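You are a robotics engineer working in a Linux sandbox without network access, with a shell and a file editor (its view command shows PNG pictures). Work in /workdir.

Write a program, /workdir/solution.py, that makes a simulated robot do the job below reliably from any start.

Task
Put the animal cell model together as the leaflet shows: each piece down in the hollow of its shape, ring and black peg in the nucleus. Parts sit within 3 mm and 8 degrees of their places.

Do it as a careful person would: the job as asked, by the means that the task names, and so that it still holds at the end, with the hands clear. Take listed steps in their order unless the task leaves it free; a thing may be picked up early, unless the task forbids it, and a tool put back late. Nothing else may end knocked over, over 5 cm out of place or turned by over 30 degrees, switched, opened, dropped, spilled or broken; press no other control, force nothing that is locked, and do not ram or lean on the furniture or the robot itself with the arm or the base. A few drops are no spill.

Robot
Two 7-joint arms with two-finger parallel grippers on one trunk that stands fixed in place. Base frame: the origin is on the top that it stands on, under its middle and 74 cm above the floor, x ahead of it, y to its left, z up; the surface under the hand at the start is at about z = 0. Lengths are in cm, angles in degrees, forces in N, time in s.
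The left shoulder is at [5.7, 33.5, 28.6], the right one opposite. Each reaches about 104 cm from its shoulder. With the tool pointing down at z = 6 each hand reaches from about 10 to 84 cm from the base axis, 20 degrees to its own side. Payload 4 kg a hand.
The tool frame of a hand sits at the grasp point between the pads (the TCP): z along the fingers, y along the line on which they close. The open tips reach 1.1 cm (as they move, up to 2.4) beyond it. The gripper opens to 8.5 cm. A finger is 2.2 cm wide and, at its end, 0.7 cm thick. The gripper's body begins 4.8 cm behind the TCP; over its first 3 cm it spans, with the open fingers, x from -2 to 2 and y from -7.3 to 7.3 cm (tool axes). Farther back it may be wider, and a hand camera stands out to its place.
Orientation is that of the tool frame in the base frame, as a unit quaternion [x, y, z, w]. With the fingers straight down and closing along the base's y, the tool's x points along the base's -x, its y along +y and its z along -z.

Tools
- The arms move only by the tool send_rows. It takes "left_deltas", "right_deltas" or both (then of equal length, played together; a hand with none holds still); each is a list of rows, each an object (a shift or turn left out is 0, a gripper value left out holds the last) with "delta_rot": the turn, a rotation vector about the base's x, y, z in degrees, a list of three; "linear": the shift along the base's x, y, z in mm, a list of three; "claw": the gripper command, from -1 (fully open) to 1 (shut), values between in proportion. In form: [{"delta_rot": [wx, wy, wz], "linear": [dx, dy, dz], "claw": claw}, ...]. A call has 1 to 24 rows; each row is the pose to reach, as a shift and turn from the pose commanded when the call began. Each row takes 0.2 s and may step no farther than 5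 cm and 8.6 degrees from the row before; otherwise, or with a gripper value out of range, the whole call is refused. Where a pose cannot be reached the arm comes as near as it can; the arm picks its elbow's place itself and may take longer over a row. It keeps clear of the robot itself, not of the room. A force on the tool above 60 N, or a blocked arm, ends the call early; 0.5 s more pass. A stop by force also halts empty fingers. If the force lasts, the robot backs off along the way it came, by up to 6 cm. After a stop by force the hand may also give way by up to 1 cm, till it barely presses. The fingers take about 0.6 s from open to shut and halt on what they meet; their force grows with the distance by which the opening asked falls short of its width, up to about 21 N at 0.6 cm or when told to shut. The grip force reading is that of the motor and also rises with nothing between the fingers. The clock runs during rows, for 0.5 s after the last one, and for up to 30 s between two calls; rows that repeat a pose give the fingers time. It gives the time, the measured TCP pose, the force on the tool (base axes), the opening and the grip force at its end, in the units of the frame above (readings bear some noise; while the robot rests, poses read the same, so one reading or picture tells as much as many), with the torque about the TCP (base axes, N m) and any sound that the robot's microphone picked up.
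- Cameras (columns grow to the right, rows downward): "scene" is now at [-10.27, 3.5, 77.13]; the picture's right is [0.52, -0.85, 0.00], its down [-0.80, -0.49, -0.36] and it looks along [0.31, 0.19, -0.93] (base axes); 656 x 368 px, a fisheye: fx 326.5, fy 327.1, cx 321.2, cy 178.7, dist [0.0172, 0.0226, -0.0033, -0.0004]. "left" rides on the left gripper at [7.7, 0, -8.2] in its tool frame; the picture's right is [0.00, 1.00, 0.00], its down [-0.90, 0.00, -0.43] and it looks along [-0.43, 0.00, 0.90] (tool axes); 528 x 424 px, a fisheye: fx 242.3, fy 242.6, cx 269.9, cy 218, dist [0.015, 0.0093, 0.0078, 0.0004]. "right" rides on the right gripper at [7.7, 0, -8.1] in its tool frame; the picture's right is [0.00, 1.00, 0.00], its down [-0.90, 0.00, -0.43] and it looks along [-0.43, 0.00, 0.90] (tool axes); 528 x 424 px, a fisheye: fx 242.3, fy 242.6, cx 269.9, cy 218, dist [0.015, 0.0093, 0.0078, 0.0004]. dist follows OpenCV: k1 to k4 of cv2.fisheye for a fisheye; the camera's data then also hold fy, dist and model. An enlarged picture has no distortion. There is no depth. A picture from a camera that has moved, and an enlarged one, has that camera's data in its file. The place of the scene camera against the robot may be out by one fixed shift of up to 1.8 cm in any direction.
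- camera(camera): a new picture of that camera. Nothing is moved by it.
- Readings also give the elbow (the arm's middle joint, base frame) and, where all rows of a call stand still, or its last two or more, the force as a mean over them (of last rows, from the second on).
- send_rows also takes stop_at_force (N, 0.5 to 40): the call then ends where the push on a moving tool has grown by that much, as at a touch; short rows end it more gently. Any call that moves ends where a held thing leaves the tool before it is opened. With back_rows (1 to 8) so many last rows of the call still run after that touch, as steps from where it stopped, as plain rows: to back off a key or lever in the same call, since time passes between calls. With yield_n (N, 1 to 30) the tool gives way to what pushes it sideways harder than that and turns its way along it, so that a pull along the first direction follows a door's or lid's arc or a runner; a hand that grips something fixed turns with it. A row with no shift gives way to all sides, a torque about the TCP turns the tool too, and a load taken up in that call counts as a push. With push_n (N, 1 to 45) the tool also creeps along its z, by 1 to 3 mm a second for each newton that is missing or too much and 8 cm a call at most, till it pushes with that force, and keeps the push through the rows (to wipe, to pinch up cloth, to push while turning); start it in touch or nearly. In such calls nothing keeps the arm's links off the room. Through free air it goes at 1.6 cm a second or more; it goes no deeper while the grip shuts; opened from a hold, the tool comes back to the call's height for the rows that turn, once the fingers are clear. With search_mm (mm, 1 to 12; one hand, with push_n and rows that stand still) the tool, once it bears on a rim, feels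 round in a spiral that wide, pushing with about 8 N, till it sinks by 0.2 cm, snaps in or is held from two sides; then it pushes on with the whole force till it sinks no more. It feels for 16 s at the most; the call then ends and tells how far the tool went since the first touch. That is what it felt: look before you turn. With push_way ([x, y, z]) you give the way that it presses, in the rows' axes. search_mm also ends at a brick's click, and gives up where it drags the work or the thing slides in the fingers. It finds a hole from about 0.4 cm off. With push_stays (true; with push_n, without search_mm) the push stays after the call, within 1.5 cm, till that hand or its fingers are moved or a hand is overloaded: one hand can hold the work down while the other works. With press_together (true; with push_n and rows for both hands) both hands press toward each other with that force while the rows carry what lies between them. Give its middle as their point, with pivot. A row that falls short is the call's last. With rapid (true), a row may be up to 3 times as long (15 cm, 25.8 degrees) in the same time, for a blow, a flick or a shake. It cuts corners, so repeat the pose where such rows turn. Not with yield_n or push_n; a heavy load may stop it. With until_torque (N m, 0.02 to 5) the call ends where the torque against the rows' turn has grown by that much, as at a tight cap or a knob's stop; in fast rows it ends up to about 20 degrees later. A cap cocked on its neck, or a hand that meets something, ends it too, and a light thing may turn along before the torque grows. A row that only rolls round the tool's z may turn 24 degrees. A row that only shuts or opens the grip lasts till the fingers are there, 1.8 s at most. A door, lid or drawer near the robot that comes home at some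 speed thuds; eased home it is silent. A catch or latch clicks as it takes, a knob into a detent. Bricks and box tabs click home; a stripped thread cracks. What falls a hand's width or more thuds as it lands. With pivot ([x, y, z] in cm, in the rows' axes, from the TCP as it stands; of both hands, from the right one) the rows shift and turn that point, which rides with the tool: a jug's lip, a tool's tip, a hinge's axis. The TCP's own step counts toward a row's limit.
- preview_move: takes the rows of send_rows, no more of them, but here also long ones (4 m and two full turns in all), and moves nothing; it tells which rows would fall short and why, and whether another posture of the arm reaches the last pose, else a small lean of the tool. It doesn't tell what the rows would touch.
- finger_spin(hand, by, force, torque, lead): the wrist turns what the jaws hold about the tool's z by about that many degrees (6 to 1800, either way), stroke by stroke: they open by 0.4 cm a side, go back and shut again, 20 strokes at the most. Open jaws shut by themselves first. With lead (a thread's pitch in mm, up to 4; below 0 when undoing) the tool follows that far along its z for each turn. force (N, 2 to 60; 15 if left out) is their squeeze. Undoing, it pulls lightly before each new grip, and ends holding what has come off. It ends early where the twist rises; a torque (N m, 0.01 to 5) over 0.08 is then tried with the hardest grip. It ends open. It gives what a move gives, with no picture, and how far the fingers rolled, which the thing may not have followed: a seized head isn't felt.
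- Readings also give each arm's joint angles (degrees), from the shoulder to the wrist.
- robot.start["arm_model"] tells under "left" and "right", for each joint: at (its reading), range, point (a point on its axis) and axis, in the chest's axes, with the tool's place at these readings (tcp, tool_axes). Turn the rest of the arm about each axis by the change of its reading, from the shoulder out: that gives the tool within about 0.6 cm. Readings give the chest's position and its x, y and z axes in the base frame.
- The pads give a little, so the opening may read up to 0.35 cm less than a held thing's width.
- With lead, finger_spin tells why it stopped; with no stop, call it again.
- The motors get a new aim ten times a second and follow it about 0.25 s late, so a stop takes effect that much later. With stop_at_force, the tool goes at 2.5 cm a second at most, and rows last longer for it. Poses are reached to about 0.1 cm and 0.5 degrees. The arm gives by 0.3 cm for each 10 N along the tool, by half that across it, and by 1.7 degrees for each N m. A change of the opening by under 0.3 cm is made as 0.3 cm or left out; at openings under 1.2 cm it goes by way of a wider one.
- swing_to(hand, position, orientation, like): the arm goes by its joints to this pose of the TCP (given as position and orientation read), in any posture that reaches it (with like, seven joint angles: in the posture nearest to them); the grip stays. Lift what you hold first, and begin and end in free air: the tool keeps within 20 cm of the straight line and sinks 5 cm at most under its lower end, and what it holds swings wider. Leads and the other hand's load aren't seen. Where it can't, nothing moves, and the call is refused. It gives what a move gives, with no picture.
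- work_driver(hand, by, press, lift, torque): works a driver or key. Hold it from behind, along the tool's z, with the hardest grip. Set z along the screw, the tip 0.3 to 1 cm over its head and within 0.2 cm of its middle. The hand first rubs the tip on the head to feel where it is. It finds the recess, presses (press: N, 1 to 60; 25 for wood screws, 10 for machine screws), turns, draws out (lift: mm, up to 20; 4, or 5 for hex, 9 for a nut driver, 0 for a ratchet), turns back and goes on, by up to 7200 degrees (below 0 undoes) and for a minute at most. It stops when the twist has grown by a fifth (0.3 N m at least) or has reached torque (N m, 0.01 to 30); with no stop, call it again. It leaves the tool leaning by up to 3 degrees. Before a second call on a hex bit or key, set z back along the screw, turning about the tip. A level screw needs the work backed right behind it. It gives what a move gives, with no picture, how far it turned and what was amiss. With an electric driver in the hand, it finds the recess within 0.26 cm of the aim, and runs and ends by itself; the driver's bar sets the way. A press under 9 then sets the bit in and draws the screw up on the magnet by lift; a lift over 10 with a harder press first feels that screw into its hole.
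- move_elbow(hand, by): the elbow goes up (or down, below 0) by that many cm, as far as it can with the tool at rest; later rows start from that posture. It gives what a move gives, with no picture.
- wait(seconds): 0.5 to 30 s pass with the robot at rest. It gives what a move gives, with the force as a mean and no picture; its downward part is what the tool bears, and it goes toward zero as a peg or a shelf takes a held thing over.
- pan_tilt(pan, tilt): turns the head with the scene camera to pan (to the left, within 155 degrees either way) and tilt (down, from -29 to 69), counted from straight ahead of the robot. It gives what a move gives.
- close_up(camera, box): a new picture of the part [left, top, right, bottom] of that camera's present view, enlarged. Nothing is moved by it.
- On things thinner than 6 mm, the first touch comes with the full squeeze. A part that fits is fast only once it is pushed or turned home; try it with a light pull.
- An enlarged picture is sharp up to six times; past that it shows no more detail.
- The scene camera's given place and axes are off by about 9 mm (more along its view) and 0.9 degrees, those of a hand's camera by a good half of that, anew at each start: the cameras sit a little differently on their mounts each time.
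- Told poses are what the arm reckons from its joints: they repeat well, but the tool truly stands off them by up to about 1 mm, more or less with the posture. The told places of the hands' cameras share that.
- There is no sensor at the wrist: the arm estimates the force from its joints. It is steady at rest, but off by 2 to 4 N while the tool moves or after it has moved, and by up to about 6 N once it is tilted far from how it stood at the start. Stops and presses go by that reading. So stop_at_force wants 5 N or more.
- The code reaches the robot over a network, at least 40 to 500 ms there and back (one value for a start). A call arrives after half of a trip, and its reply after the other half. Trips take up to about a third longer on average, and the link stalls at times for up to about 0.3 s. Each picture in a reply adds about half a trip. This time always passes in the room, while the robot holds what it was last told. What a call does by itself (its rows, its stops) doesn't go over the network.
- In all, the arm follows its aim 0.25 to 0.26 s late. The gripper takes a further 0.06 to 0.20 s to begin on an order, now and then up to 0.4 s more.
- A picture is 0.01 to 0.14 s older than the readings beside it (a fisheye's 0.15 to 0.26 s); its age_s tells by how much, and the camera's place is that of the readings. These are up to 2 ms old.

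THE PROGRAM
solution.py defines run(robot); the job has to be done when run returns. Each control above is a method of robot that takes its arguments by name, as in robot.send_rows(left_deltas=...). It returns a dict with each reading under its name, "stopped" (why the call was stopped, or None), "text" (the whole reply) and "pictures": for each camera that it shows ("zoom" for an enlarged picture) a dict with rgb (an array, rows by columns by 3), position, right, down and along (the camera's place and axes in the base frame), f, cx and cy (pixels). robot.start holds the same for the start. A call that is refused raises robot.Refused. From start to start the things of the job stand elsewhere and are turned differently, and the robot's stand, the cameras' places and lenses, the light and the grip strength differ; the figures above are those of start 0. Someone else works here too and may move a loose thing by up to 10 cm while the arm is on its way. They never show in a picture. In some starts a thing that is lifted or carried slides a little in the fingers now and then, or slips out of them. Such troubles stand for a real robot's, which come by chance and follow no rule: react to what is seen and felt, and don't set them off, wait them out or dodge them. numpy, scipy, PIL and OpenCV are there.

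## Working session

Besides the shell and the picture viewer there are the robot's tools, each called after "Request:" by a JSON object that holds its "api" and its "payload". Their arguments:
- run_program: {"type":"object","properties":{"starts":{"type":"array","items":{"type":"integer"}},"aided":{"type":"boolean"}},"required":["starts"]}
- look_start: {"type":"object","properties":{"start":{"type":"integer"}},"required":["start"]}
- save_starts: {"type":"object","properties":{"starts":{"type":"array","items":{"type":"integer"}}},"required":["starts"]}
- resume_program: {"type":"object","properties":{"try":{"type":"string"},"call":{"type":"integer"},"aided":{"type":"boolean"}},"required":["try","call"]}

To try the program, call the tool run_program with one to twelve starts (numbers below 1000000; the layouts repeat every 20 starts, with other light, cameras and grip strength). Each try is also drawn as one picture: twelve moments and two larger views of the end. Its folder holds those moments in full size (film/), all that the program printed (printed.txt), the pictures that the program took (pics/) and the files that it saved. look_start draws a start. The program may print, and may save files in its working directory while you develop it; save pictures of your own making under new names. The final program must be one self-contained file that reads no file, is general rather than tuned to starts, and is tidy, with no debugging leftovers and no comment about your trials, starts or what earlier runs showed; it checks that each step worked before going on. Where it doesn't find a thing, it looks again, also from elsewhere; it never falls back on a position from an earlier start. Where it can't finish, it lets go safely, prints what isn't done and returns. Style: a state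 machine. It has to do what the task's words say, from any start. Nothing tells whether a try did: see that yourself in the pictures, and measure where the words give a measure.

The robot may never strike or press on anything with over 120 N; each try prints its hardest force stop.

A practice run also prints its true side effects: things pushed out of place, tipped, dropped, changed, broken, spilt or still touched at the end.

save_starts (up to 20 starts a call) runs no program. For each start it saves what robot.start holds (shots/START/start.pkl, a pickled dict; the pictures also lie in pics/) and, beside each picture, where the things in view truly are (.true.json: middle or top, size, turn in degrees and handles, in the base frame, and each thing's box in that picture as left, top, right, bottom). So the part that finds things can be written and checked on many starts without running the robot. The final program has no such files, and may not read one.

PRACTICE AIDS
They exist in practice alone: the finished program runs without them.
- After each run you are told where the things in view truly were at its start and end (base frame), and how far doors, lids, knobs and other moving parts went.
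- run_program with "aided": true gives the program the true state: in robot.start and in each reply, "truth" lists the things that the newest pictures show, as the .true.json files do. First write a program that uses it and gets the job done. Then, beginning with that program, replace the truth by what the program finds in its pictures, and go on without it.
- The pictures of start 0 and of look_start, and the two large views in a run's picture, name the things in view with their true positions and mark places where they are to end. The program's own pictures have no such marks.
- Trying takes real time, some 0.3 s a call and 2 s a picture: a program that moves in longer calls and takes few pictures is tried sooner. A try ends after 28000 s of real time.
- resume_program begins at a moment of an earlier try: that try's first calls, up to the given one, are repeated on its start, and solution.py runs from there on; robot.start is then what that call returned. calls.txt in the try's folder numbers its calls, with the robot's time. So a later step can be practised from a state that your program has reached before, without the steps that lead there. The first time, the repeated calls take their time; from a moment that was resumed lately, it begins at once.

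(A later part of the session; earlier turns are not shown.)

```bash
cd /workdir && cat src/c_view.py src/d_pieces.py
```

```text
# ---------------------------------------------------------------------------------------------
# Pictures
# ---------------------------------------------------------------------------------------------

def camera_pose(picture):
    axes = np.array([picture["right"], picture["down"], picture["along"]], float).T
    return make_pose(Rotation.from_matrix(axes).as_matrix(), picture["position"])


def ramp(value, low, high):
    """0 at low, 1 at high, linear between."""
    return np.clip((value - low) / (high - low), 0, 1)


def sample(image, pixels, interpolation=cv2.INTER_LINEAR):
    pixels = np.asarray(pixels, np.float32)
    flat = pixels.reshape(-1, 2)
    padded = np.resize(flat, (-(-len(flat) // 256), 256, 2))
    values = cv2.remap(image, padded, None, interpolation, borderMode=cv2.BORDER_REPLICATE)
    return values.reshape(-1, *image.shape[2:])[:len(flat)].reshape(pixels.shape[:-1] + image.shape[2:])


def disc(diameter):
    return cv2.getStructuringElement(cv2.MORPH_ELLIPSE, (int(diameter) | 1,) * 2)


@dataclass
class Camera:
    """What calibration finds: the correction of a camera's told pose, and the gains that undo its cast."""
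    correction: np.ndarray = field(default_factory=lambda: np.eye(4))
    gains: np.ndarray = field(default_factory=lambda: np.ones(3, np.float32))


class View:
    """An enlarged picture from a hand's camera, with the camera's and the hand's pose."""

    def __init__(self, picture, camera, tool, opening):
        self.picture, self.gains = picture, camera.gains
        self.rgb = np.asarray(picture["rgb"])
        self.focal, self.centre = picture["f"], np.array([picture["cx"], picture["cy"]])
        self.size = np.array(self.rgb.shape[1::-1])
        self.told = camera_pose(picture)
        self.pose = self.told @ camera.correction
        self.tool, self.opening = tool, opening
        self.maps = {}

    @property
    def eye(self):
        return self.pose[:3, 3]

    def project(self, points):
        local = (points - self.eye) @ self.pose[:3, :3]
        return local[..., :2] / np.maximum(local[..., 2:], 0.1) * self.focal + self.centre

    def rays(self, pixels):
        flat = (np.asarray(pixels, float) - self.centre) / self.focal
        return unit(np.concatenate([flat, np.ones_like(flat[..., :1])], -1) @ self.pose[:3, :3].T)

    def on_level(self, pixels, z):
        rays = self.rays(pixels)
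        return self.eye + rays * (z - self.eye[2]) / np.minimum(rays[..., 2:], -0.01)

    def scale(self, point):
        """Pixels per cm at this point."""
        return self.focal / max((point - self.eye) @ self.pose[:3, 2], 1.0)

    def shows(self, points, border=3, margin=0.1):
        """Which points lie in the picture and are not behind the hand."""
        pixels = self.project(points)
        inside = ((pixels > border) & (pixels < self.size - 1 - border)).all(-1)
        to_tool = inverse(self.tool)
        inside[inside] = ~Gripper.hides(apply(to_tool, self.eye), apply(to_tool, points[inside]),
                                        self.opening, margin)
        return inside

    @cached_property
    def smooth(self):
        image = cv2.GaussianBlur(self.rgb.astype(np.float32), (0, 0), 1.0)
        return image * (1 + (self.gains - 1) * ramp(image.min(2, keepdims=True), 255, 225))

    @cached_property
    def logarithm(self):
        return np.log(self.smooth + 15)

    @cached_property
    def hsv(self):
        return np.moveaxis(cv2.cvtColor(cv2.GaussianBlur(self.smooth, (0, 0), 0.8) + 1, cv2.COLOR_RGB2HSV), -1, 0)

    @cached_property
    def greenness(self):
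        """About 0.01 on a board and 0.12 on the table."""
        r, g, b = np.moveaxis(cv2.GaussianBlur(self.smooth, (0, 0), 1.5) + 4, -1, 0)
        return 1 - (0.6 * r + 0.4 * b) / g

    @cached_property
    def middle_scale(self):
        return self.scale(self.on_level(self.size / 2, 2.0))

    def likeness(self, kind):
        """For each pixel, how much its colour is that of this kind of piece, from 0 to 1."""
        if kind not in self.maps:
            hue, saturation, value = self.hsv
            if kind.tint:
                low, high, least = kind.tint
                off = np.abs(wrapped(hue - (low + high) / 2)) - (high - low) / 2
                result = ramp(off, 2, -2) * ramp(saturation, 0.8 * least, 1.2 * least)
                if kind is RING:
                    result *= ramp(saturation, 0.34, 0.28)
                if kind is PEG:
                    result *= ramp(saturation, 0.4, 0.32) * ramp(value / np.median(value), 1.15, 0.95)
            else:
                grey = ramp(self.greenness, 0.095, 0.065) * ramp(saturation, 0.2, 0.15)
                grey *= 1 - ramp(self.greenness, -0.03, -0.06) * (hue > 200)
                light = value / np.where(saturation > 0.22, 1.9, 1 - 0.32 * grey)
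                small = cv2.resize(light, None, fx=4 / self.middle_scale, fy=4 / self.middle_scale)
                around = cv2.medianBlur(np.clip(small / 1.5, 0, 255).astype(np.uint8), 37) * 1.5
                result = grey * ramp(light / cv2.resize(around + 1, light.shape[::-1]), 1.15, 1.55)
            self.maps[kind] = (result * self.open_area).astype(np.float32)
        return self.maps[kind]

    def cover(self, solid, pose):
        """The pixels that a piece at this pose covers."""
        area = np.zeros(self.size[::-1], np.uint8)
        for z in np.linspace(-1, 1, 14) * (solid.height / 2 - 0.08):
            cv2.fillPoly(area, [self.project(apply(pose, at_height(solid.outline.points, z))).astype(np.int32)], 1)
        return cv2.morphologyEx(area, cv2.MORPH_CLOSE, disc(0.25 * self.middle_scale))

    @cached_property
    def open_area(self):
        """The pixels that the hand leaves free."""
        area = np.ones(self.size[::-1], np.uint8)
        for low, high in np.vstack([Gripper.finger_boxes(self.opening), Gripper.PALM_BOXES[:1]]):
            corners = apply(self.tool, box_points(low - 0.15, high + 0.15, 2.0))
            corners = corners[(corners - self.eye) @ self.pose[:3, 2] > 1]
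            if len(corners) > 2:
                cv2.fillConvexPoly(area, cv2.convexHull(self.project(corners).astype(np.int32)), 0)
        return area > 0

    @cached_property
    def cream(self):
        """The pixels that have the colour of the body's top."""
        r, g, b = np.moveaxis(self.smooth + 4, -1, 0)
        tinted = (g > 0.77 * r) & (g < 1.02 * r) & (b > 0.5 * g) & (b < 0.94 * g) & (g > 60)
        window = int(np.clip(3 * self.middle_scale, 9, 201)) | 1
        brightest = cv2.dilate(np.where(tinted, g, 0), np.ones((window, window), np.uint8))
        return tinted & (g > 0.66 * brightest)


def hidden(view, points, solids, reach=6.0):
    """Which points are behind one of the solids, given as (solid, pose)."""
    rays = points[:, None] + unit(view.eye - points)[:, None] * np.arange(0.15, reach, 0.3)[:, None]
    result = np.zeros(len(points), bool)
    for solid, pose in solids:
        near = np.linalg.norm(points - pose[:3, 3], axis=1) < reach + getattr(solid, "radius", 20)
        if near.any():
            result[near] |= solid.distance(apply(inverse(pose), rays[near])).min(1) < -0.02
    return result


def image_motion(view, points, normals, about):
    """How far points move along normals in the picture (px) for a step of nudged() about a centre."""
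    local = (points - view.eye) @ view.pose[:3, :3]
    gradient = np.c_[normals, -(normals * local[:, :2]).sum(1) / local[:, 2]] * view.focal / local[:, 2:]
    gradient = gradient @ view.pose[:3, :3].T
    return np.c_[gradient, np.cross(points - about, gradient)]


def profiles(image, pixels, normals, reach, width=2):
    """Samples along the normals from -reach to reach px, each a mean along the edge."""
    steps, across = np.arange(-reach, reach + 1), np.arange(-width, width + 1) * 1.5
    tangents = normals[:, ::-1] * (-1, 1)
    places = (pixels[:, None, None] + normals[:, None, None] * steps[:, None, None]
              + tangents[:, None, None] * across[:, None])
    return sample(image, places).mean(2)


def peak_of(values, allowed=True):
    """For each row, the column of its highest allowed value, to a fraction."""
    k = np.clip(np.where(allowed, values, -np.inf).argmax(1), 1, values.shape[1] - 2)
    before, at, after = (values[np.arange(len(k)), k + d] for d in (-1, 0, 1))
    return k + np.clip(0.5 * (after - before) / np.maximum(2 * at - before - after, 1e-9), -0.5, 0.5)


# ---------------------------------------------------------------------------------------------
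# Finding the body, and calibrating a hand's camera on it
# ---------------------------------------------------------------------------------------------

LIP_BLUR = 0.5  # px by which blur draws a hollow's thin lip toward its dark inside


def search_body(view, cell=0.4):
    """The body's rough pose, by matching its top with the cream in the picture."""
    low, count = np.array([-14.0, -50.0]), (220, 260)
    grid = np.dstack(np.meshgrid(*(np.arange(n) for n in count))) * cell + low
    pixels = view.project(np.dstack([grid, np.full(grid.shape[:2], Body.TOP)]))
    evidence = np.where(view.open_area, np.where(view.cream, 1, -1), 0).astype(np.float32)
    evidence = cv2.remap(cv2.blur(evidence, (3, 3)), pixels.astype(np.float32), None, cv2.INTER_LINEAR)
    half = int(17.5 / cell)
    patch = np.dstack(np.meshgrid(*[np.arange(-half, half + 1) * cell] * 2))
    best = (-np.inf, None)
    for yaw in range(0, 360, 3):
        local = patch @ turn(Z_AXIS, yaw)[:2, :2]
        edge = BODY.plate.distance(local)
        template = np.where(edge < 0, np.where(BODY.from_hollows(local) < Body.LIP, -1.5, 1), -1.0 * (edge < 2))
        scores = cv2.matchTemplate(evidence, template.astype(np.float32), cv2.TM_CCORR)
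        _, score, _, corner = cv2.minMaxLoc(scores)
        if score > best[0]:
            best = (score, flat_pose(*((np.array(corner) + half) * cell + low), 0, yaw))
    return best[1]


def body_edges(view, pose, reach, solids=()):
    """Where the cream top ends, near the edges expected at this pose.

    Returns the model's points, the normals in the picture, the pixels found, and how many were sought.
    """
    points = apply(pose, BODY.edge_points)
    outward = BODY.edge_outward @ pose[:3, :3].T
    index = np.flatnonzero(view.shows(points - 0.2 * outward, 6, 0.25) & view.shows(points, 6, 0.25))
    index = index[~hidden(view, points[index] - 0.2 * outward[index], solids)]
    index = index[~hidden(view, points[index] + 0.05 * outward[index], solids)]
    if not len(index):
        return np.zeros((0, 3)), np.zeros((0, 2)), np.zeros((0, 2)), 0
    points, outward = points[index], outward[index]
    pixels = view.project(points)
    along = unit(view.project(points + 0.01 * np.cross(Z_AXIS, outward)) - pixels)
    normals = along[:, ::-1] * (1, -1)
    normals *= np.sign((normals * (view.project(points + 0.01 * outward) - pixels)).sum(1))[:, None]
    scale = view.scale(points.mean(0))
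    lead = max(4, int(0.1 * scale))
    span = int(reach * scale) + 2 + lead
    green = profiles(view.smooth[..., 1], pixels, normals, span, 1)
    cream = profiles(view.cream.astype(np.float32), pixels, normals, span, 1)
    ratio = green[:, lead:] / (green[:, :-lead] + 1)
    crossing = (ratio[:, 1:] < 0.82) & (ratio[:, :-1] >= 0.82) & (cream[:, 1:-lead] > 0.6)
    k = np.where(crossing, np.abs(np.arange(crossing.shape[1]) + lead - span), np.inf).argmin(1)
    found = crossing[np.arange(len(k)), k]
    columns = np.arange(green.shape[1]) - (k + lead)[:, None]
    offset = peak_of(-np.gradient(green, axis=1), (columns >= 0) & (columns <= 3)) - span
    offset -= LIP_BLUR * BODY.on_lip[index]
    return BODY.edge_points[index][found], normals[found], (pixels + normals * offset[:, None])[found], len(index)


def robust_step(motion, offsets, spread, stiffness, pull=0.0, weights=1.0):
    """The step that best explains the offsets, with outliers beyond the spread weighed down."""
    step = np.zeros(motion.shape[1])
    for _ in range(6):
        weight = weights / (1 + ((offsets - motion @ step) / spread) ** 2) ** 2
        step = np.linalg.solve((motion.T * weight) @ motion + np.diag(stiffness),
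                               (motion.T * weight) @ offsets + stiffness * pull)
        spread = spread * 0.9
    return step


def refine_body(views, pose, solids=(), reaches=(0.6, 0.4, 0.2, 0.1), free=(0, 1, 5)):
    """The body's pose from its edges, the share of them that fit, and their number."""
    free = list(free)
    for reach in reaches:
        motion, offsets, sought = [np.zeros((0, len(free)))], [np.zeros(0)], 0
        for view in views:
            model, normals, pixels, count = body_edges(view, pose, reach, solids)
            points = apply(pose, model)
            scale = view.scale(points.mean(0)) if len(points) else 1.0
            motion.append(image_motion(view, points, normals, pose[:3, 3])[:, free] / scale)
            offsets.append(((pixels - view.project(points)) * normals).sum(1) / scale)
            sought += count
        motion, offsets = np.vstack(motion), np.concatenate(offsets)
        step = np.zeros(6)
        step[free] = robust_step(motion, offsets, reach, np.array([0.02] * 3 + [2.0] * 3)[free])
        pose = nudged(pose, step)
    fitting = int((np.abs(offsets - motion @ step[free]) < 0.06).sum())
    return pose, fitting / max(sought, 1), fitting


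TABLE_COLOUR = np.array([0.905, 1, 0.875], np.float32)


def colour_gains(views, body):
    """The gains that give the table round the body its proper colour."""
    points = apply(body, at_height(BODY.plate.middles + 2 * BODY.plate.normals, 0))
    points = [points[view.shows(points) & ~hidden(view, points, [(BODY, body)])] for view in views]
    colours = np.vstack([sample(view.smooth, view.project(seen)) for view, seen in zip(views, points) if len(seen)]) + 1
    colours = colours / colours[:, 1:2]
    table = colours[colours[:, 0] + colours[:, 2] < 1.9]
    return TABLE_COLOUR / np.median(table, 0) if len(table) > 20 else np.ones(3, np.float32)


def calibrate(sightings):
    """A camera's calibration, the body's pose, and the error left (cm).

    A sighting is a view and the body's pose in all six freedoms as that view alone shows it.
    """
    found = [body_edges(view, pose, 0.1)[:3] for view, pose in sightings]
    first = sightings[0][1]

    def unpack(x):
        return nudged(np.eye(4), x[:6]), flat_pose(*x[6:])

    def errors(x):
        correction, body = unpack(x)
        parts = [x[:3] * 0.3, x[3:6] * 15, [x[8] * 5]]
        for (view, _), (model, normals, pixels) in zip(sightings, found):
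            local = apply(inverse(view.told @ correction) @ body, model)
            miss = local[:, :2] / local[:, 2:] * view.focal + view.centre - pixels
            parts.append(0.06 * np.arcsinh((miss * normals).sum(1) * local[:, 2] / view.focal / 0.06))
        return np.concatenate(parts)

    fit = least_squares(errors, np.r_[np.zeros(6), first[:2, 3], 0, yaw_of(first)], x_scale="jac")
    correction, body = unpack(fit.x)
    gains = colour_gains([view for view, _ in sightings], body)
    return Camera(correction, gains), body, float(np.median(np.abs(fit.fun)))


# ---------------------------------------------------------------------------------------------
# Finding the pieces
# ---------------------------------------------------------------------------------------------

@dataclass(eq=False)
class Blob:
    """A patch in a view that has the colour and about the size of a kind of piece."""
    kind: Kind
    view: View
    contour: np.ndarray
    whole: bool

    @property
    def middle(self):
        return (self.contour.min(0) + self.contour.max(0)) / 2


def patch_mask(view, kind):
    """The pixels of a kind's colour, with its marks filled in and thin things left out."""
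    mask = (view.likeness(kind) > 0.5).astype(np.uint8)
    if kind.marked:
        mask = cv2.morphologyEx(mask, cv2.MORPH_CLOSE, disc(0.3 * view.middle_scale))
        mask = ndimage.binary_fill_holes(mask).astype(np.uint8)
    mask = cv2.morphologyEx(mask, cv2.MORPH_CLOSE, disc(0.08 * view.middle_scale))
    return cv2.morphologyEx(mask, cv2.MORPH_OPEN, disc(0.35 * view.middle_scale))


def blobs_in(view, kind, masked):
    """The blobs of a kind in a view, apart from the masked pixels."""
    mask = patch_mask(view, kind) & ~masked
    mask = cv2.morphologyEx(mask, cv2.MORPH_OPEN, disc(0.35 * view.middle_scale))
    solid, blobs = kind.solid, []
    face = cv2.contourArea(solid.outline.points.astype(np.float32))
    inner = cv2.erode(view.open_area.astype(np.uint8), disc(5), borderValue=0)
    for contour in cv2.findContours(mask, cv2.RETR_EXTERNAL, cv2.CHAIN_APPROX_NONE)[0]:
        blob = Blob(kind, view, contour[:, 0].astype(float), inner[contour[:, 0, 1], contour[:, 0, 0]].all())
        point = view.on_level(blob.middle, 2.5)
        facing = unit(point - view.eye) @ view.pose[:3, 2]
        area = cv2.contourArea(contour) * facing / view.scale(point) ** 2
        length = max(cv2.minAreaRect(contour)[1]) * facing / view.scale(point)
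        if 0.4 * min(face, 2 * solid.height) < area < 1.4 * face + 2.5 * solid.radius * solid.height \
                and length < 2.6 * solid.radius:
            blobs.append(blob)
    return blobs


def meeting_point(blobs):
    """The point nearest to the lines of sight to these blobs, and how far they pass from it."""
    rays = [blob.view.rays(blob.middle) for blob in blobs]
    across = [np.eye(3) - np.outer(ray, ray) for ray in rays]
    level = 0.002 * np.outer(Z_AXIS, Z_AXIS)
    point = np.linalg.solve(sum(across) + level, sum(a @ blob.view.eye for a, blob in zip(across, blobs)) + level @ (0, 0, 2))
    return point, max(np.linalg.norm(a @ (point - blob.view.eye)) for a, blob in zip(across, blobs))


@lru_cache(maxsize=None)
def postures(kind):
    """Orientations all round, and for each its sort: 0 upright, 1 upside down, 2 on a side, 3 askew."""
    span = 360 / kind.symmetry if kind.symmetry else 1
    ups, sorts = [Z_AXIS, -Z_AXIS], [0, 1]
    for up in kind.solid.rests[np.degrees(np.arctan2(*kind.solid.rests[:, 1::-1].T)) % 360 < span]:
        if all(angle_between(up, other) > 12 for other in ups):
            ups.append(up)
            sorts.append(2)
    for lean in range(15, 180, 15):
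        for bearing in np.linspace(0, span, int(span * np.sin(np.radians(lean)) / 20) + 1, endpoint=False):
            ups.append(turn(Z_AXIS, bearing) @ turn(Y_AXIS, lean) @ Z_AXIS)
            sorts.append(3)
    yaws = np.array([turn(Z_AXIS, yaw) for yaw in range(0, 360, 12)])
    return np.vstack([yaws @ shortest_turn(up, Z_AXIS) for up in ups]), np.repeat(sorts, len(yaws))


def likely_poses(blobs):
    """Rough poses whose silhouettes reach as far in each direction as the blobs do."""
    kind, ways = blobs[0].kind, oval(1, 1, 20)
    centre = meeting_point(blobs)[0]
    turns, sorts = postures(kind)
    hull = kind.solid.hull[::len(kind.solid.hull) // 130 + 1].astype(np.float32)
    points = hull @ turns.transpose(0, 2, 1).astype(np.float32) + centre
    misses, motions = [], []
    for blob in blobs:
        view, scale = blob.view, blob.view.scale(centre)
        reach = (view.project(points).astype(np.float32) @ ways.T.astype(np.float32)).max(1)
        misses.append(((blob.contour @ ways.T).max(0) - reach) / scale)
        motions.append(image_motion(view, np.tile(centre, (len(ways), 1)), ways, centre)[:, :3] / scale)
    misses, motion = np.hstack(misses), np.vstack(motions)
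    shifts = np.linalg.solve(motion.T @ motion + 0.05 * np.eye(3), motion.T @ misses.T).T
    cost = np.abs(misses - shifts @ motion.T).mean(1)
    chosen = []
    for sort, count in ((0, 3), (1, 3), (2, 4), (3, 5)):
        order = np.flatnonzero((sorts == sort) & (cost < 1.6 * cost.min() + (0.25 if sort == 0 else 0.05)))
        picked = []
        for k in order[np.argsort(cost[order])][:120]:
            pose = make_pose(turns[k], centre + shifts[k])
            if len(picked) < count and all(turn_between(kind, pose, other) > 25 for other in chosen + picked):
                picked.append(pose)
        chosen += picked
    return chosen


def turn_between(kind, a, b):
    """The angle between two poses of a piece, apart from the turns under which it stays the same."""
    if not kind.symmetry:
        angle = angle_between(a[:3, 2], b[:3, 2])
        return min(angle, 180 - angle) if kind.reversible else angle
    relative = a[:3, :3].T @ b[:3, :3]
    spins = np.arange(kind.symmetry) * 2 * np.pi / kind.symmetry
    trace = (relative[0, 0] + relative[1, 1]) * np.cos(spins) + (relative[1, 0] - relative[0, 1]) * np.sin(spins)
    return float(np.degrees(np.arccos(np.clip((trace.max() + relative[2, 2] - 1) / 2, -1, 1))))


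def piece_edges(view, kind, pose, reach, solids):
    """How far (cm) the edges found lie from those of the piece at this pose, their motion and strength.

    Also tells which of them are silhouette.
    """
    solid = kind.solid
    index, outer = solid.edges_from(apply(inverse(pose), view.eye), creases=reach < 0.1)
    points = apply(pose, solid.points[index])
    seen = view.shows(points, 4, 0.15)
    seen[seen] = ~hidden(view, points[seen], solids)
    index, outer, points = index[seen], outer[seen], points[seen]
    if not len(index):
        return np.zeros(0), np.zeros((0, 6)), np.zeros(0), np.zeros(0, bool)
    pixels, scale = view.project(points), view.scale(pose[:3, 3])
    normals = unit(view.project(points + 0.01 * solid.tangents[index] @ pose[:3, :3].T) - pixels)[:, ::-1] * (1, -1)
    outward = view.project(points + 0.01 * (solid.face_a + solid.face_b)[index] @ pose[:3, :3].T) - pixels
    normals *= np.where((normals * outward).sum(1) < 0, -1, 1)[:, None]
    span = int(reach * scale) + 2
    change = np.gradient(profiles(view.logarithm, pixels, normals, span + 4), axis=1)[:, 4:-4]
    change = np.linalg.norm(change - change.mean(2, keepdims=True) * np.where(outer, 0.6, 0)[:, None, None], axis=2)
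    likeness = profiles(view.likeness(kind), pixels, normals, span + 4)
    drop = np.clip(likeness[:, :-8] - likeness[:, 8:], 0, 1)
    strength = change * np.where(outer[:, None], (0.25 + 0.75 * drop) * (1 - 0.8 * likeness[:, 8:]), 0.5)
    nearness = np.exp(-0.5 * (np.arange(-span, span + 1) / span) ** 2)
    rough = (strength * nearness).argmax(1)
    peak = peak_of(change, np.abs(np.arange(2 * span + 1) - rough[:, None]) <= 1)
    weight = np.minimum(strength[np.arange(len(rough)), rough] / 0.012, 1) * (np.abs(rough - span) < span)
    return (peak - span) / scale, image_motion(view, points, normals, pose[:3, 3]) / scale, weight, outer


@dataclass
class Fit:
    """A piece's pose, how well the pictures bear it out (0 to 1), and how many edge points they showed."""
    pose: np.ndarray
    quality: float
    count: int


def refine_piece(views, kind, pose, solids=(), reaches=(0.4, 0.25, 0.15, 0.08, 0.06), expected=None,
                 axes=np.eye(3), leeway=(3, 3, 3, 40, 40, 40)):
    """Fits a piece to its edges. leeway: how far it may be from the expected pose, in cm and degrees about axes."""
    expected = pose if expected is None else expected
    frame = np.kron(np.eye(2), axes)
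    stiffness = (0.1 / np.r_[leeway[:3], np.radians(leeway[3:])]) ** 2
    for reach in reaches:
        offsets, motion, weights, outer = (np.concatenate(part) for part in
                                           zip(*(piece_edges(view, kind, pose, reach, solids) for view in views)))
        step = frame @ robust_step(motion @ frame, offsets, max(reach, 0.07), stiffness,
                                   difference(expected, pose) @ frame, weights * np.where(outer, 1, 0.4))
        pose = nudged(pose, step)
    if outer.sum() < 8:
        return Fit(pose, 0.0, 0)
    agreement = weights * np.exp(-((offsets - motion @ step) / 0.05) ** 2)
    return Fit(pose, float(np.average(agreement, weights=np.where(outer, 1, 0.25))), int(outer.sum()))


def shows_top(views, kind, pose, solids=()):
    """Whether the marks agree that the piece's top is where the pose has it; None if no end is in view."""
    outline, votes = kind.solid.outline, []
    face = (np.argwhere(outline.table[::2, ::2] < -0.3)[:, ::-1] * 2 * Outline.CELL + outline.origin)
    face = face[::len(face) // 500 + 1]
    for view in views:
        facing = unit(view.eye - pose[:3, 3]) @ pose[:3, 2]
        points = apply(pose, at_height(face, np.sign(facing) * kind.solid.height / 2))
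        points = points[view.shows(points) & ~hidden(view, points, solids)]
        if abs(facing) > 0.35 and len(points) > 0.7 * len(face):
            palest, usual = np.percentile(sample(np.ascontiguousarray(view.hsv[1]), view.project(points)), (1.5, 85))
            votes.append(abs(facing) * (1 if (palest < 0.62 * usual) == (facing > 0) else -1))
    return sum(votes) > 0 if votes else None


def fit_piece(blobs, solids=()):
    """The best fit of the piece that these blobs show, in whatever way it lies."""
    kind, views = blobs[0].kind, [blob.view for blob in blobs]
    rough = [refine_piece(views, kind, pose, solids, (0.45, 0.3, 0.2, 0.12)) for pose in likely_poses(blobs)]
    best, best_score = None, -np.inf
    for fit in rough:
        if fit.quality < 0.6 * max(other.quality for other in rough):
            continue
        fit = refine_piece(views, kind, fit.pose, solids, (0.15, 0.08, 0.06))
        score = fit.quality + 0.04 * (lean_of(fit.pose) < 25)
        for blob in blobs:
            beyond = cv2.distanceTransform(1 - blob.view.cover(kind.solid, fit.pose), cv2.DIST_L2, 3)
            score -= 0.5 * np.mean(sample(beyond, blob.contour) > 0.15 * blob.view.middle_scale) / len(blobs)
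        if kind.marked:
            score += {True: 0.1, None: 0, False: -0.15}[shows_top(views, kind, fit.pose, solids)]
        if score > best_score:
            best, best_score = fit, score
    if kind.reversible and best.pose[2, 2] < 0:
        best.pose = best.pose @ make_pose(turn(X_AXIS, 180))
    return best
```

```bash
cd /workdir && cat src/f_scene.py src/g_arm.py dev.py data.py collect.py
```

```text
class Scene:
    """What the hands have to keep clear of."""
    ABOVE_PIECES = 5.9

    def __init__(self):
        self.body = self.leaflet = None
        self.columns = [(0, 0, 6.5, 100)]

    @property
    def travel_level(self):
        return self.ABOVE_PIECES if self.leaflet is not None else Leaflet.HEIGHT + 1

    def headroom(self, points):
        room = points[..., 2] - self.travel_level + 0.1
        if self.leaflet is not None:
            room = np.minimum(room, Leaflet.distance(apply(inverse(self.leaflet), points)) - 1.5)
        for x, y, radius, top in self.columns:
            room = np.minimum(room, np.maximum(np.hypot(points[..., 0] - x, points[..., 1] - y) - radius, points[..., 2] - top))
        return room


# ---------------------------------------------------------------------------------------------
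# The arms
# ---------------------------------------------------------------------------------------------

def hand_turn(heading, tilt=0.0):
    """The tool pointing down, its camera toward the heading. A positive tilt raises the camera."""
    return turn(Z_AXIS, heading) @ turn(Y_AXIS, -tilt) @ np.diag([1.0, -1.0, -1.0])


def swing_and_heading(pose):
    swing = shortest_turn(-Z_AXIS, pose[:3, 2])
    return rotation_vector(swing), yaw_of(swing.T @ pose[:3, :3])


def separation(a, b):
    """How far two poses lie apart, in cm and in degrees."""
    step = difference(a, b)
    return float(np.linalg.norm(step[:3])), float(np.degrees(np.linalg.norm(step[3:])))


def straight(start, goal, pace):
    """The rows of a straight move, at most pace cm each."""
    length, angle = separation(goal, start)
    count = int(np.ceil(max(length / pace, angle / min(Arm.TURN_PACE, 6 * pace), 1e-6)))
    step = difference(goal, start)
    return [nudged(start, step * (k + 1) / count) for k in range(count)]


class Link:
    """The robot, with the newest of its readings."""

    def __init__(self, robot):
        self.robot, self.start = robot, robot.start
        self.readings = dict(robot.start)

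    def call(self, name, **arguments):
        """The reply to a call, or None if it was refused."""
        try:
            reply = getattr(self.robot, name)(**arguments)
        except self.robot.Refused as refusal:
            print(f"{name} was refused: {refusal}")
            return None
        self.readings.update(reply)
        return reply


class Arm:
    """One arm: its kinematics, its moves and its hand's camera."""
    WRIST, UPPER_ARM, NEAREST, FARTHEST = 31.0, 42.1, 25.2, 72.0
    HOME = np.radians([-20, 15, 0, 80, 0, 85, 0])
    PACE, TURN_PACE, ROWS = 4.2, 7.8, 21
    MOUNT = make_pose(turn(Y_AXIS, -25.5) @ turn(Z_AXIS, 90), (7.7, 0, -8.15))

    def __init__(self, link, side):
        self.link, self.side = link, side
        model = link.start["arm_model"][side]
        chest = make_pose(np.array(link.start["chest axes"]).T, link.start["chest position"])
        self.zero, self.limits = np.radians(model["at"]), np.radians(model["range"])
        self.pivots, self.axes = apply(chest, model["point"]), unit(model["axis"]) @ chest[:3, :3].T
        self.zero_tool = chest @ make_pose(Rotation.from_matrix(np.array(model["tool_axes"]).T).as_matrix(),
                                           model["tcp"])
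        self.shoulder = np.r_[self.pivots[0, :2], self.pivots[1, 2]]
        self.lens = link.start["pictures"][side]
        self.camera = Camera()

    def reading(self, name):
        return self.link.readings[f"{self.side}_{name}"]

    @property
    def tool(self):
        return make_pose(Rotation.from_quat(self.reading("orientation")).as_matrix(), self.reading("position"))

    @property
    def joints(self):
        return np.radians(self.reading("joint angles"))

    @property
    def opening(self):
        return float(np.clip(self.reading("grip_width"), 0, Gripper.FULL))

    def chain(self, joints):
        """The tool's pose, and the joints' points and axes."""
        turns = Rotation.from_rotvec(self.axes * (joints - self.zero)[:, None]).as_matrix()
        rotation, shift, pivots, axes = np.eye(3), np.zeros(3), [], []
        for pivot, axis, own in zip(self.pivots, self.axes, turns):
            pivots.append(rotation @ pivot + shift)
            axes.append(rotation @ axis)
            rotation = rotation @ own
            shift = pivots[-1] - rotation @ pivot
        return make_pose(rotation, shift) @ self.zero_tool, np.array(pivots), np.array(axes)

    def follow(self, joints, rows):
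        """The joint angles after these rows, or None if they come too near a joint's end."""
        margins = np.radians([8, 4, 8, 1, 8, 4, 8])
        low, high = np.minimum(self.limits[:, 0] + margins, joints), np.maximum(self.limits[:, 1] - margins, joints)
        weights = np.array([0.01] * 3 + [1.0] * 3)
        for row in rows:
            for _ in range(6):
                tool, pivots, axes = self.chain(joints)
                miss = difference(row, tool) * weights
                if np.abs(miss).max() < 0.002:
                    break
                jacobian = np.c_[np.cross(axes, tool[:3, 3] - pivots), axes].T * weights[:, None]
                joints = joints + jacobian.T @ np.linalg.solve(jacobian @ jacobian.T + 1e-5 * np.eye(6), miss)
            else:
                return None
            if (joints < low - 0.005).any() or (joints > high + 0.005).any() or pivots[3, 2] < 22:
                return None
        return joints

    def wrist_offset(self, tools):
        return tools[..., :3, 3] - self.WRIST * tools[..., :3, 2] - self.shoulder

    def twist(self, tools):
        """The camera's heading, counted from the direction that leads away from the shoulder."""
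        camera, z = tools[..., :3, 0], tools[..., :3, 2]
        camera = camera[..., :2] + z[..., :2] * (camera[..., 2] / np.maximum(1 - z[..., 2], 0.1))[..., None]
        wrist = self.wrist_offset(tools)
        return wrapped(np.degrees(np.arctan2(camera[..., 1], camera[..., 0]) - np.arctan2(wrist[..., 1], wrist[..., 0])))

    def strain(self, tools):
        """How awkward these tool poses are for the arm: 0 is easy, infinity is out of reach."""
        wrist = self.wrist_offset(tools)
        span, from_above = np.linalg.norm(wrist, axis=-1), np.linalg.norm(wrist - self.UPPER_ARM * Z_AXIS, axis=-1)
        cost = 2 * ramp(span, 29, self.NEAREST) + 2 * ramp(span, 64, self.FARTHEST) + 2 * ramp(from_above, 41, 36)
        cost = cost + 3 * ramp(np.abs(self.twist(tools)), 135, 175)
        return np.where((span > self.NEAREST) & (span < self.FARTHEST) & (from_above > 36), cost, np.inf)

    def effort(self, start, goals):
        """About how many seconds it takes from one tool pose to others."""
        way = np.linalg.norm(goals[..., :3, 3] - start[..., :3, 3], axis=-1)
        return np.maximum(way / self.PACE, np.abs(self.twist(goals) - self.twist(start)) / self.TURN_PACE) * 0.2

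    def glide(self, start, goal, spin, level, bulge, points, shares):
        """Poses on the way from start to goal, with the points above a level and the wrist in reach."""
        (swing, heading), (last_swing, _) = swing_and_heading(start), swing_and_heading(goal)
        share = shares[:, None]
        poses = np.tile(np.eye(4), (len(shares), 1, 1))
        turns = Rotation.from_rotvec(swing + share * (last_swing - swing)) * \
            Rotation.from_rotvec(np.radians(heading + share * spin) * Z_AXIS)
        poses[:, :3, :3] = turns.as_matrix() @ hand_turn(0)
        poses[:, :3, 3] = start[:3, 3] + share * (goal[:3, 3] - start[:3, 3])
        poses[:, 0, 3] -= bulge * np.minimum(1, 2.5 * np.sin(np.pi * shares))
        poses[:, 2, 3] = np.maximum(poses[:, 2, 3], level - (poses[:, 2, :3] @ points.T).min(1))
        for height, radius in ((0, 28), (self.UPPER_ARM, 39)):
            wrist = self.wrist_offset(np.array([start, goal, *poses])) - height * Z_AXIS
            radius, wrist = min(radius, *np.linalg.norm(wrist[:2], axis=1)), wrist[2:]
            lack = np.sqrt(np.maximum(radius ** 2 - wrist[:, 2] ** 2, 0)) - np.linalg.norm(wrist[:, :2], axis=1)
            poses[:, :2, 3] += unit(wrist[:, :2]) * np.maximum(lack, 0)[:, None]
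        return poses

    def route(self, scene, start, joints, goal, load=np.zeros((0, 3)), pace=PACE):
        """Rows that lead up, across and down to the goal, and the joint angles there; or None.

        load: the points of what the hand holds, in the tool frame.
        """
        points = np.vstack([Gripper.HULL, load])
        spin = wrapped(swing_and_heading(goal)[1] - swing_and_heading(start)[1])
        spins = sorted((spin, spin - np.copysign(360, spin)), key=lambda s: abs(self.twist(start) + s))
        fine = np.linspace(0, 1, 121)
        for spin in spins[:2 if abs(self.twist(start) + spins[1]) < 290 else 1]:
            tries = 0
            for rise, bulge in ((0, 0), (2, 0), (0, 7), (2, 7), (8, 0), (2, 14), (8, 14), (23, 0)):
                way = partial(self.glide, start, goal, spin, scene.travel_level + rise, bulge, points)
                poses = way(fine)
                checked = poses[::3]
                if scene.headroom(points @ checked[:, :3, :3].transpose(0, 2, 1) + checked[:, None, :3, 3]).min() < 0:
                    continue
                turns = Rotation.from_matrix(poses[:, :3, :3])
                steps = np.maximum(np.linalg.norm(np.diff(poses[:, :3, 3], axis=0), axis=1) / pace,
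                                   np.degrees((turns[1:] * turns[:-1].inv()).magnitude()) / self.TURN_PACE)
                run = np.r_[0, np.cumsum(steps + 1e-9)]
                rows = list(way(np.interp(np.linspace(0, run[-1], int(run[-1]) + 2), run, fine)))
                if separation(start, rows[0])[0] > 0.2:
                    rows = straight(start, rows[0], min(pace, 2.5)) + rows
                if separation(goal, rows[-1])[0] > 0.2:
                    rows += [rows[-1]] + straight(rows[-1], goal, min(pace, 2.5))
                end = self.follow(joints, rows)
                if end is not None:
                    return rows, end
                tries += 1
                if tries == 2:
                    break
        return None

    def deltas(self, rows):
        steps = [difference(row, self.tool) for row in rows]
        return {f"{self.side}_deltas": [{"linear": (step[:3] * 10).tolist(), "delta_rot": np.degrees(step[3:]).tolist()}
                                        for step in steps]}

    def accepts(self, rows):
        """Whether the robot itself finds these rows in reach."""
        kept = [rows[k] for k in np.unique(np.linspace(0, len(rows) - 1, 24).round().astype(int))]
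        reply = self.link.call("preview_move", **self.deltas(kept))
        return reply is None or f"{self.side} hand would fall short" not in reply

    def play(self, rows, opening=None, **options):
        """Sends the rows. Tells whether the hand came to the last of them without a stop."""
        for part in np.array_split(np.array(rows), -(-len(rows) // self.ROWS)):
            deltas = self.deltas(part)
            if opening is not None:
                deltas[f"{self.side}_deltas"][0]["claw"] = float(np.clip(1 - 2 * opening / Gripper.FULL, -1, 1))
            reply = self.link.call("send_rows", **deltas, **options)
            length, angle = separation(self.tool, part[-1])
            if reply is None or reply["stopped"] or length > 0.7 or angle > 3:
                return False
        return True

    def travel(self, rows, opening=None):
        """Sends the rows and lets the hand come to rest."""
        return self.play(list(rows) + [rows[-1]] * 2, opening)

    def go_home(self, scene):
        """Brings the hand high and to its own side, with the elbow up. Tells whether it is there."""
        homes = [np.r_[self.HOME[:6], np.radians(roll)] for roll in range(-135, 136, 15)]
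        homes = sorted(((self.chain(joints)[0], joints) for joints in homes), key=lambda home: self.effort(self.tool, home[0]))
        for tool, joints in homes:
            way = self.route(scene, self.tool, self.joints, tool)
            if way and self.play(way[0]):
                break
        else:
            tool, joints = homes[0]
            self.play(straight(self.tool, shifted(self.tool, (0, 0, max(tool[2, 3] - self.tool[2, 3], 0))), self.PACE))
        if np.abs(self.joints - joints).max() > np.radians(20):
            self.link.call("swing_to", hand=self.side, position=tool[:3, 3].tolist(),
                           orientation=Rotation.from_matrix(tool[:3, :3]).as_quat().tolist(),
                           like=np.degrees(joints).tolist())
        return separation(self.tool, tool)[0] < 3

    def raise_elbow(self):
        """Undoes the sideways drift of the elbow, with the tool at rest."""
        _, pivots, _ = self.chain(self.joints)
        axis = unit(pivots[5] - pivots[1])
        out = pivots[3] - pivots[1] - axis * ((pivots[3] - pivots[1]) @ axis)
        sag = np.linalg.norm(out) * np.linalg.norm(axis[:2]) - out[2]
        if sag > 1.0:
            self.link.call("move_elbow", hand=self.side, by=float(sag))

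    def feel(self, goal, pace, force=8):
        """A straight move that ends at a touch."""
        return self.play(straight(self.tool, goal, pace), stop_at_force=force)

    def grip(self, opening):
        claw = float(np.clip(1 - 2 * opening / Gripper.FULL, -1, 1))
        self.link.call("send_rows", **{f"{self.side}_deltas": [{"claw": claw}]})

    def picture(self, point, half):
        """An enlarged view of what lies within about half cm of a point, or None."""
        lens, (height, width) = self.lens, self.lens["rgb"].shape[:2]
        local = apply(inverse(self.tool @ self.MOUNT @ self.camera.correction), point)
        angle = np.radians(angle_between(local, Z_AXIS))
        middle = np.array([lens["cx"], lens["cy"]]) + unit(local[:2]) * lens["f"] * angle
        radius = min(lens["f"] * np.arctan(half / np.linalg.norm(local)), height // 2 - 1)
        middle = np.clip(middle, radius, np.array([width, height]) - radius)
        box = np.r_[middle - radius, middle + radius].round().astype(int).tolist()
        reply = self.link.call("close_up", camera=self.side, box=box)
        return reply and View(reply["pictures"]["zoom"], self.camera, self.tool, self.opening)

    def look(self, scene, point, distance, half, slant=(0, 0), unlike=(), twist=None):
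        """Brings the camera about this far from a point and takes a view of it, or returns None.

        slant: the wanted angles (degrees, along x and y) of the eye from straight above the point.
        unlike: views from whose directions this one is to differ. twist: the one wanted.
        """
        slants = slant + np.vstack([[(0, 0)], oval(7, 7, 6), oval(14, 14, 10), oval(22, 22, 14), oval(32, 32, 14)])
        toward = at_height(unit(slants) * np.sin(np.radians(np.linalg.norm(slants, axis=1)))[:, None],
                           np.cos(np.radians(np.linalg.norm(slants, axis=1))))
        slant_cost = (np.linalg.norm(slants - slant, axis=1) / 14) ** 2
        for view in unlike:
            apart = np.degrees(np.arccos(np.clip(toward @ unit(view.eye - point), -1, 1)))
            slant_cost += 12 * ramp(apart, 26, 8)
        tilts, headings = (grid.ravel() for grid in np.meshgrid((0, 12, 24), np.arange(0, 360, 15)))
        turns = np.array([hand_turn(*both) for both in zip(headings, tilts)])
        tools = np.tile(np.eye(4), (len(toward), len(turns), 1, 1))
        tools[..., :3, :3] = turns
        tools[..., :3, 3] = point + distance * toward[:, None] - turns @ self.MOUNT[:3, 3]
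        sight = np.einsum("dk,tkj->dtj", -toward, turns @ self.MOUNT[:3, :3])
        sideways, upward = np.degrees(np.arcsin(sight[..., 0])), -np.degrees(np.arctan2(sight[..., 1], sight[..., 2]))
        spare = max(28 - np.degrees(np.arctan(half / distance)), 2)
        cost = slant_cost[:, None] + self.strain(tools) + 0.4 * self.effort(self.tool, tools) + tilts / 40
        cost += (np.maximum(np.abs(upward - 14) - spare, 0) / 4) ** 2 + (sideways / 15) ** 2
        if twist is not None:
            cost += (wrapped(self.twist(tools) - twist) / 15) ** 2
        tools, cost, tries = tools.reshape(-1, 4, 4), cost.ravel(), 0
        for k in np.argsort(cost)[:np.count_nonzero(cost < 30)]:
            if scene.headroom(apply(tools[k], Gripper.HULL)).min() < 0.5:
                continue
            way = self.route(scene, self.tool, self.joints, tools[k])
            if way and self.accepts(way[0]) and self.travel(way[0], Gripper.FULL):
                return self.picture(point, half)
            tries += 1
            if tries == 25:
                break
        return None
import glob,os
def source(extra=''):
    return ''.join(open(f).read() for f in sorted(glob.glob('/workdir/src/[a-z]_*.py')))+extra
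def load():
    import sys,types
    open('/tmp/core.py','w').write(source());sys.path.insert(0,'/tmp')
    import core;return core
import dev;dev.load();from core import *
import pickle,glob,time;from mont import *
RUNS={int(f.split('start')[1].split('/')[0]):f for f in sorted(glob.glob('runs/00[678]*/data.pkl'))}
def load(s):
    D=pickle.load(open(RUNS[s],'rb'))
    D['corr']={k:(Camera(*c) if isinstance(c,tuple) else Camera(c),B) for k,(c,B) in D['corr'].items()}
    D['V']={k:View(p,D['corr'][p['side']][0],p['tool'],p['opening']) for k,p in D['views'].items()}
    return D
KINDS={'model nucleus':NUCLEUS,'chromatin ring':RING,'model nucleolus':PEG,'rough reticulum':ROUGH,'smooth reticulum':SMOOTH,'golgi body':GOLGI,'model centrosome':CENTROSOME,'model mitochondrion':MITOCHONDRION,'model lysosome':LYSOSOME,'model vacuole':VACUOLE,'model peroxisome':PEROXISOME}
def true_pose(t):
    k=KINDS[t['name']];o=k.solid.outline.points
    if k is SMOOTH:
        q=o@turn(Z_AXIS,20)[:2,:2].T;c=(q.max(0)+q.min(0))/2
        return flat_pose(*t['centre'],t['yaw'])@flat_pose(-c[0],-c[1],0,20)
    return flat_pose(*t['centre'],t['yaw'])@make_pose(position=np.r_[-(o.max(0)+o.min(0))/2,0])
def pairs(D):
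    for k,p in D['views'].items():
        if 'target' in p and k.endswith('_0'):
            yield k[:-2],p['target'],[D['V'][j] for j in D['V'] if j.startswith(k[:-1])],p['side']

import pickle,time
GRIPPER=False
_log=open('log.txt','w')
_print=print
def print(*a):_print(*a,file=_log,flush=True)
def pack(v,**k):
    return dict(rgb=v.rgb,f=v.focal,cx=v.centre[0],cy=v.centre[1],right=v.told[:3,0],down=v.told[:3,1],along=v.told[:3,2],position=v.told[:3,3],tool=v.tool,opening=v.opening,**k)
def run(robot):
    t0=time.time();link=Link(robot);arms={s:Arm(link,s) for s in('left','right')};sc=Scene();D={'views':{},'corr':{}};V=D['views']
    truth={}
    def note():
        t=link.readings.get('truth') or []
        if isinstance(t,dict): t=[x for v in t.values() for x in (v if isinstance(v,list) else [])]
        for x in t: truth[(x['name'],tuple(np.round(np.array(x['centre'][:2])/2)))]=x
        return t
    note()
    def look(name,arm,*a,**k):
        v=arm.look(sc,*a,**k)
        if v is None: print(name,'NO VIEW');return None
        V[name]=pack(v,side=arm.side,truth=note());print(name,link.readings['clock'],v.eye.round(1),round(float(arm.twist(arm.tool))),arm.reading('joint angles'),round(arm.reading('elbow')[2]));return v
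    L,R=arms['left'],arms['right']
    def park(arm):
        c0=link.readings['clock'];ok=arm.go_home(sc);print('home',ok,round(link.readings['clock']-c0,1),arm.reading('joint angles'),link.readings['text'][:100].replace('\n',' '))
    try:
        park(R);park(L)
        v=look('first',L,np.array([32,5,2.]),46,24,slant=(8,0))
        B=search_body(v);B,q,n=refine_body([v],B,reaches=(.8,.5,.3,.2));print('body',B[:3,3],yaw_of(B),q,n)
        look('leaflet',L,np.array([54,5,6.]),46,26,slant=(-22,0))
        Leaflet.WIDTH=64;sc.leaflet=flat_pose(46.5,5,0,0)
        for arm in (L,R):
            S=[];sg=np.sign(arm.twist(arm.tool));c=apply(B,[0,0,3.3])
            for k,(dist,half,slant,tw) in enumerate(((36,18,(-14,8),110),(22,11,(0,-14),40),(34,18,(10,10),-20),(20,10,(-12,-8),-70))):
                v=look(f'cal_{arm.side}_{k}',arm,c,dist,half,slant=slant,twist=sg*tw)
                if v is None: continue
                T,q,n=refine_body([v],B,free=range(6),reaches=(1.2,.8,.5,.3,.15,.1));print('  ',T[:3,3].round(2),round(yaw_of(T),2),round(q,2),n)
                if q>.5:S.append((v,T))
            arm.correction,Bc,e=calibrate(S);D['corr'][arm.side]=(arm.correction,Bc);print('cal',difference(arm.correction,np.eye(4)).round(3),Bc[:3,3].round(2),yaw_of(Bc),e)
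            s=np.sign(arm.shoulder[1])
            for k,y in enumerate((25,45)):
                c=np.array([33,B[1,3]+s*(y-4),1.]);look(f'survey_{arm.side}_{k}',arm,c,38,22,slant=(12,0))
                for j,dx in enumerate((-11,11)):V[f'tile_{arm.side}_{k}_{j}']=pack(arm.picture(c+(dx,0,0),14),side=arm.side,truth=note())
            todo=[x for x in truth.values() if x['size'][0]<15 and np.sign(x['centre'][1]-B[1,3])==s]
            while todo:
                x=min(todo,key=lambda x:np.linalg.norm(arm.tool[:3,3]-x['centre']));todo.remove(x);p=np.array(x['centre']);i=len(V)
                half=8.5 if 'rough' in x['name'] else 7
                c0=link.readings['clock'];j0=arm.reading('joint angles');arm.raise_elbow()
                if link.readings['clock']>c0:print('elbow',j0,arm.reading('joint angles'),link.readings['clock']-c0)
                a=look(f'p{i}_0',arm,p,21,half);b=look(f'p{i}_1',arm,p,21,half,unlike=[a] if a else [])
                if x['tilt']>40:
                    for k,sl in enumerate((oval(40,40,4)@turn(Z_AXIS,x['yaw'])[:2,:2].T)): look(f'p{i}_{k+2}',arm,p,18,5,slant=sl)
                for k in V:
                    if k.startswith(f'p{i}_'):V[k]['target']=x
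            park(arm)
        if GRIPPER:
            def goto(arm,T):
                w=arm.route(sc,arm.tool,arm.joints,T);print('goto',bool(w) and arm.travel(w[0]))
            goto(L,make_pose(hand_turn(-90),(32,16,20)))
            goto(R,make_pose(hand_turn(90,70),(32,-16,17)))
            def shot(n,half,dz):
                V[n]=pack(R.picture(L.tool[:3,3]+(0,0,dz),half),side='right',other=L.tool,other_opening=L.opening)
            shot('g0',16,8);shot('g1',8,3);L.grip(3);shot('g2',8,3);shot('g3',4,0)
            goto(L,make_pose(hand_turn(0),(32,16,20)));shot('g4',16,8);shot('g5',8,3);L.grip(8.5);shot('g6',8,3)
            V['post']=pack(R.picture(np.array([0,0,20.]),25),side='right')
            park(R);park(L)
    finally:
        D['truth']=list(truth.values());pickle.dump(D,open('data.pkl','wb'));print('real',time.time()-t0,'clock',link.readings['clock'])
```

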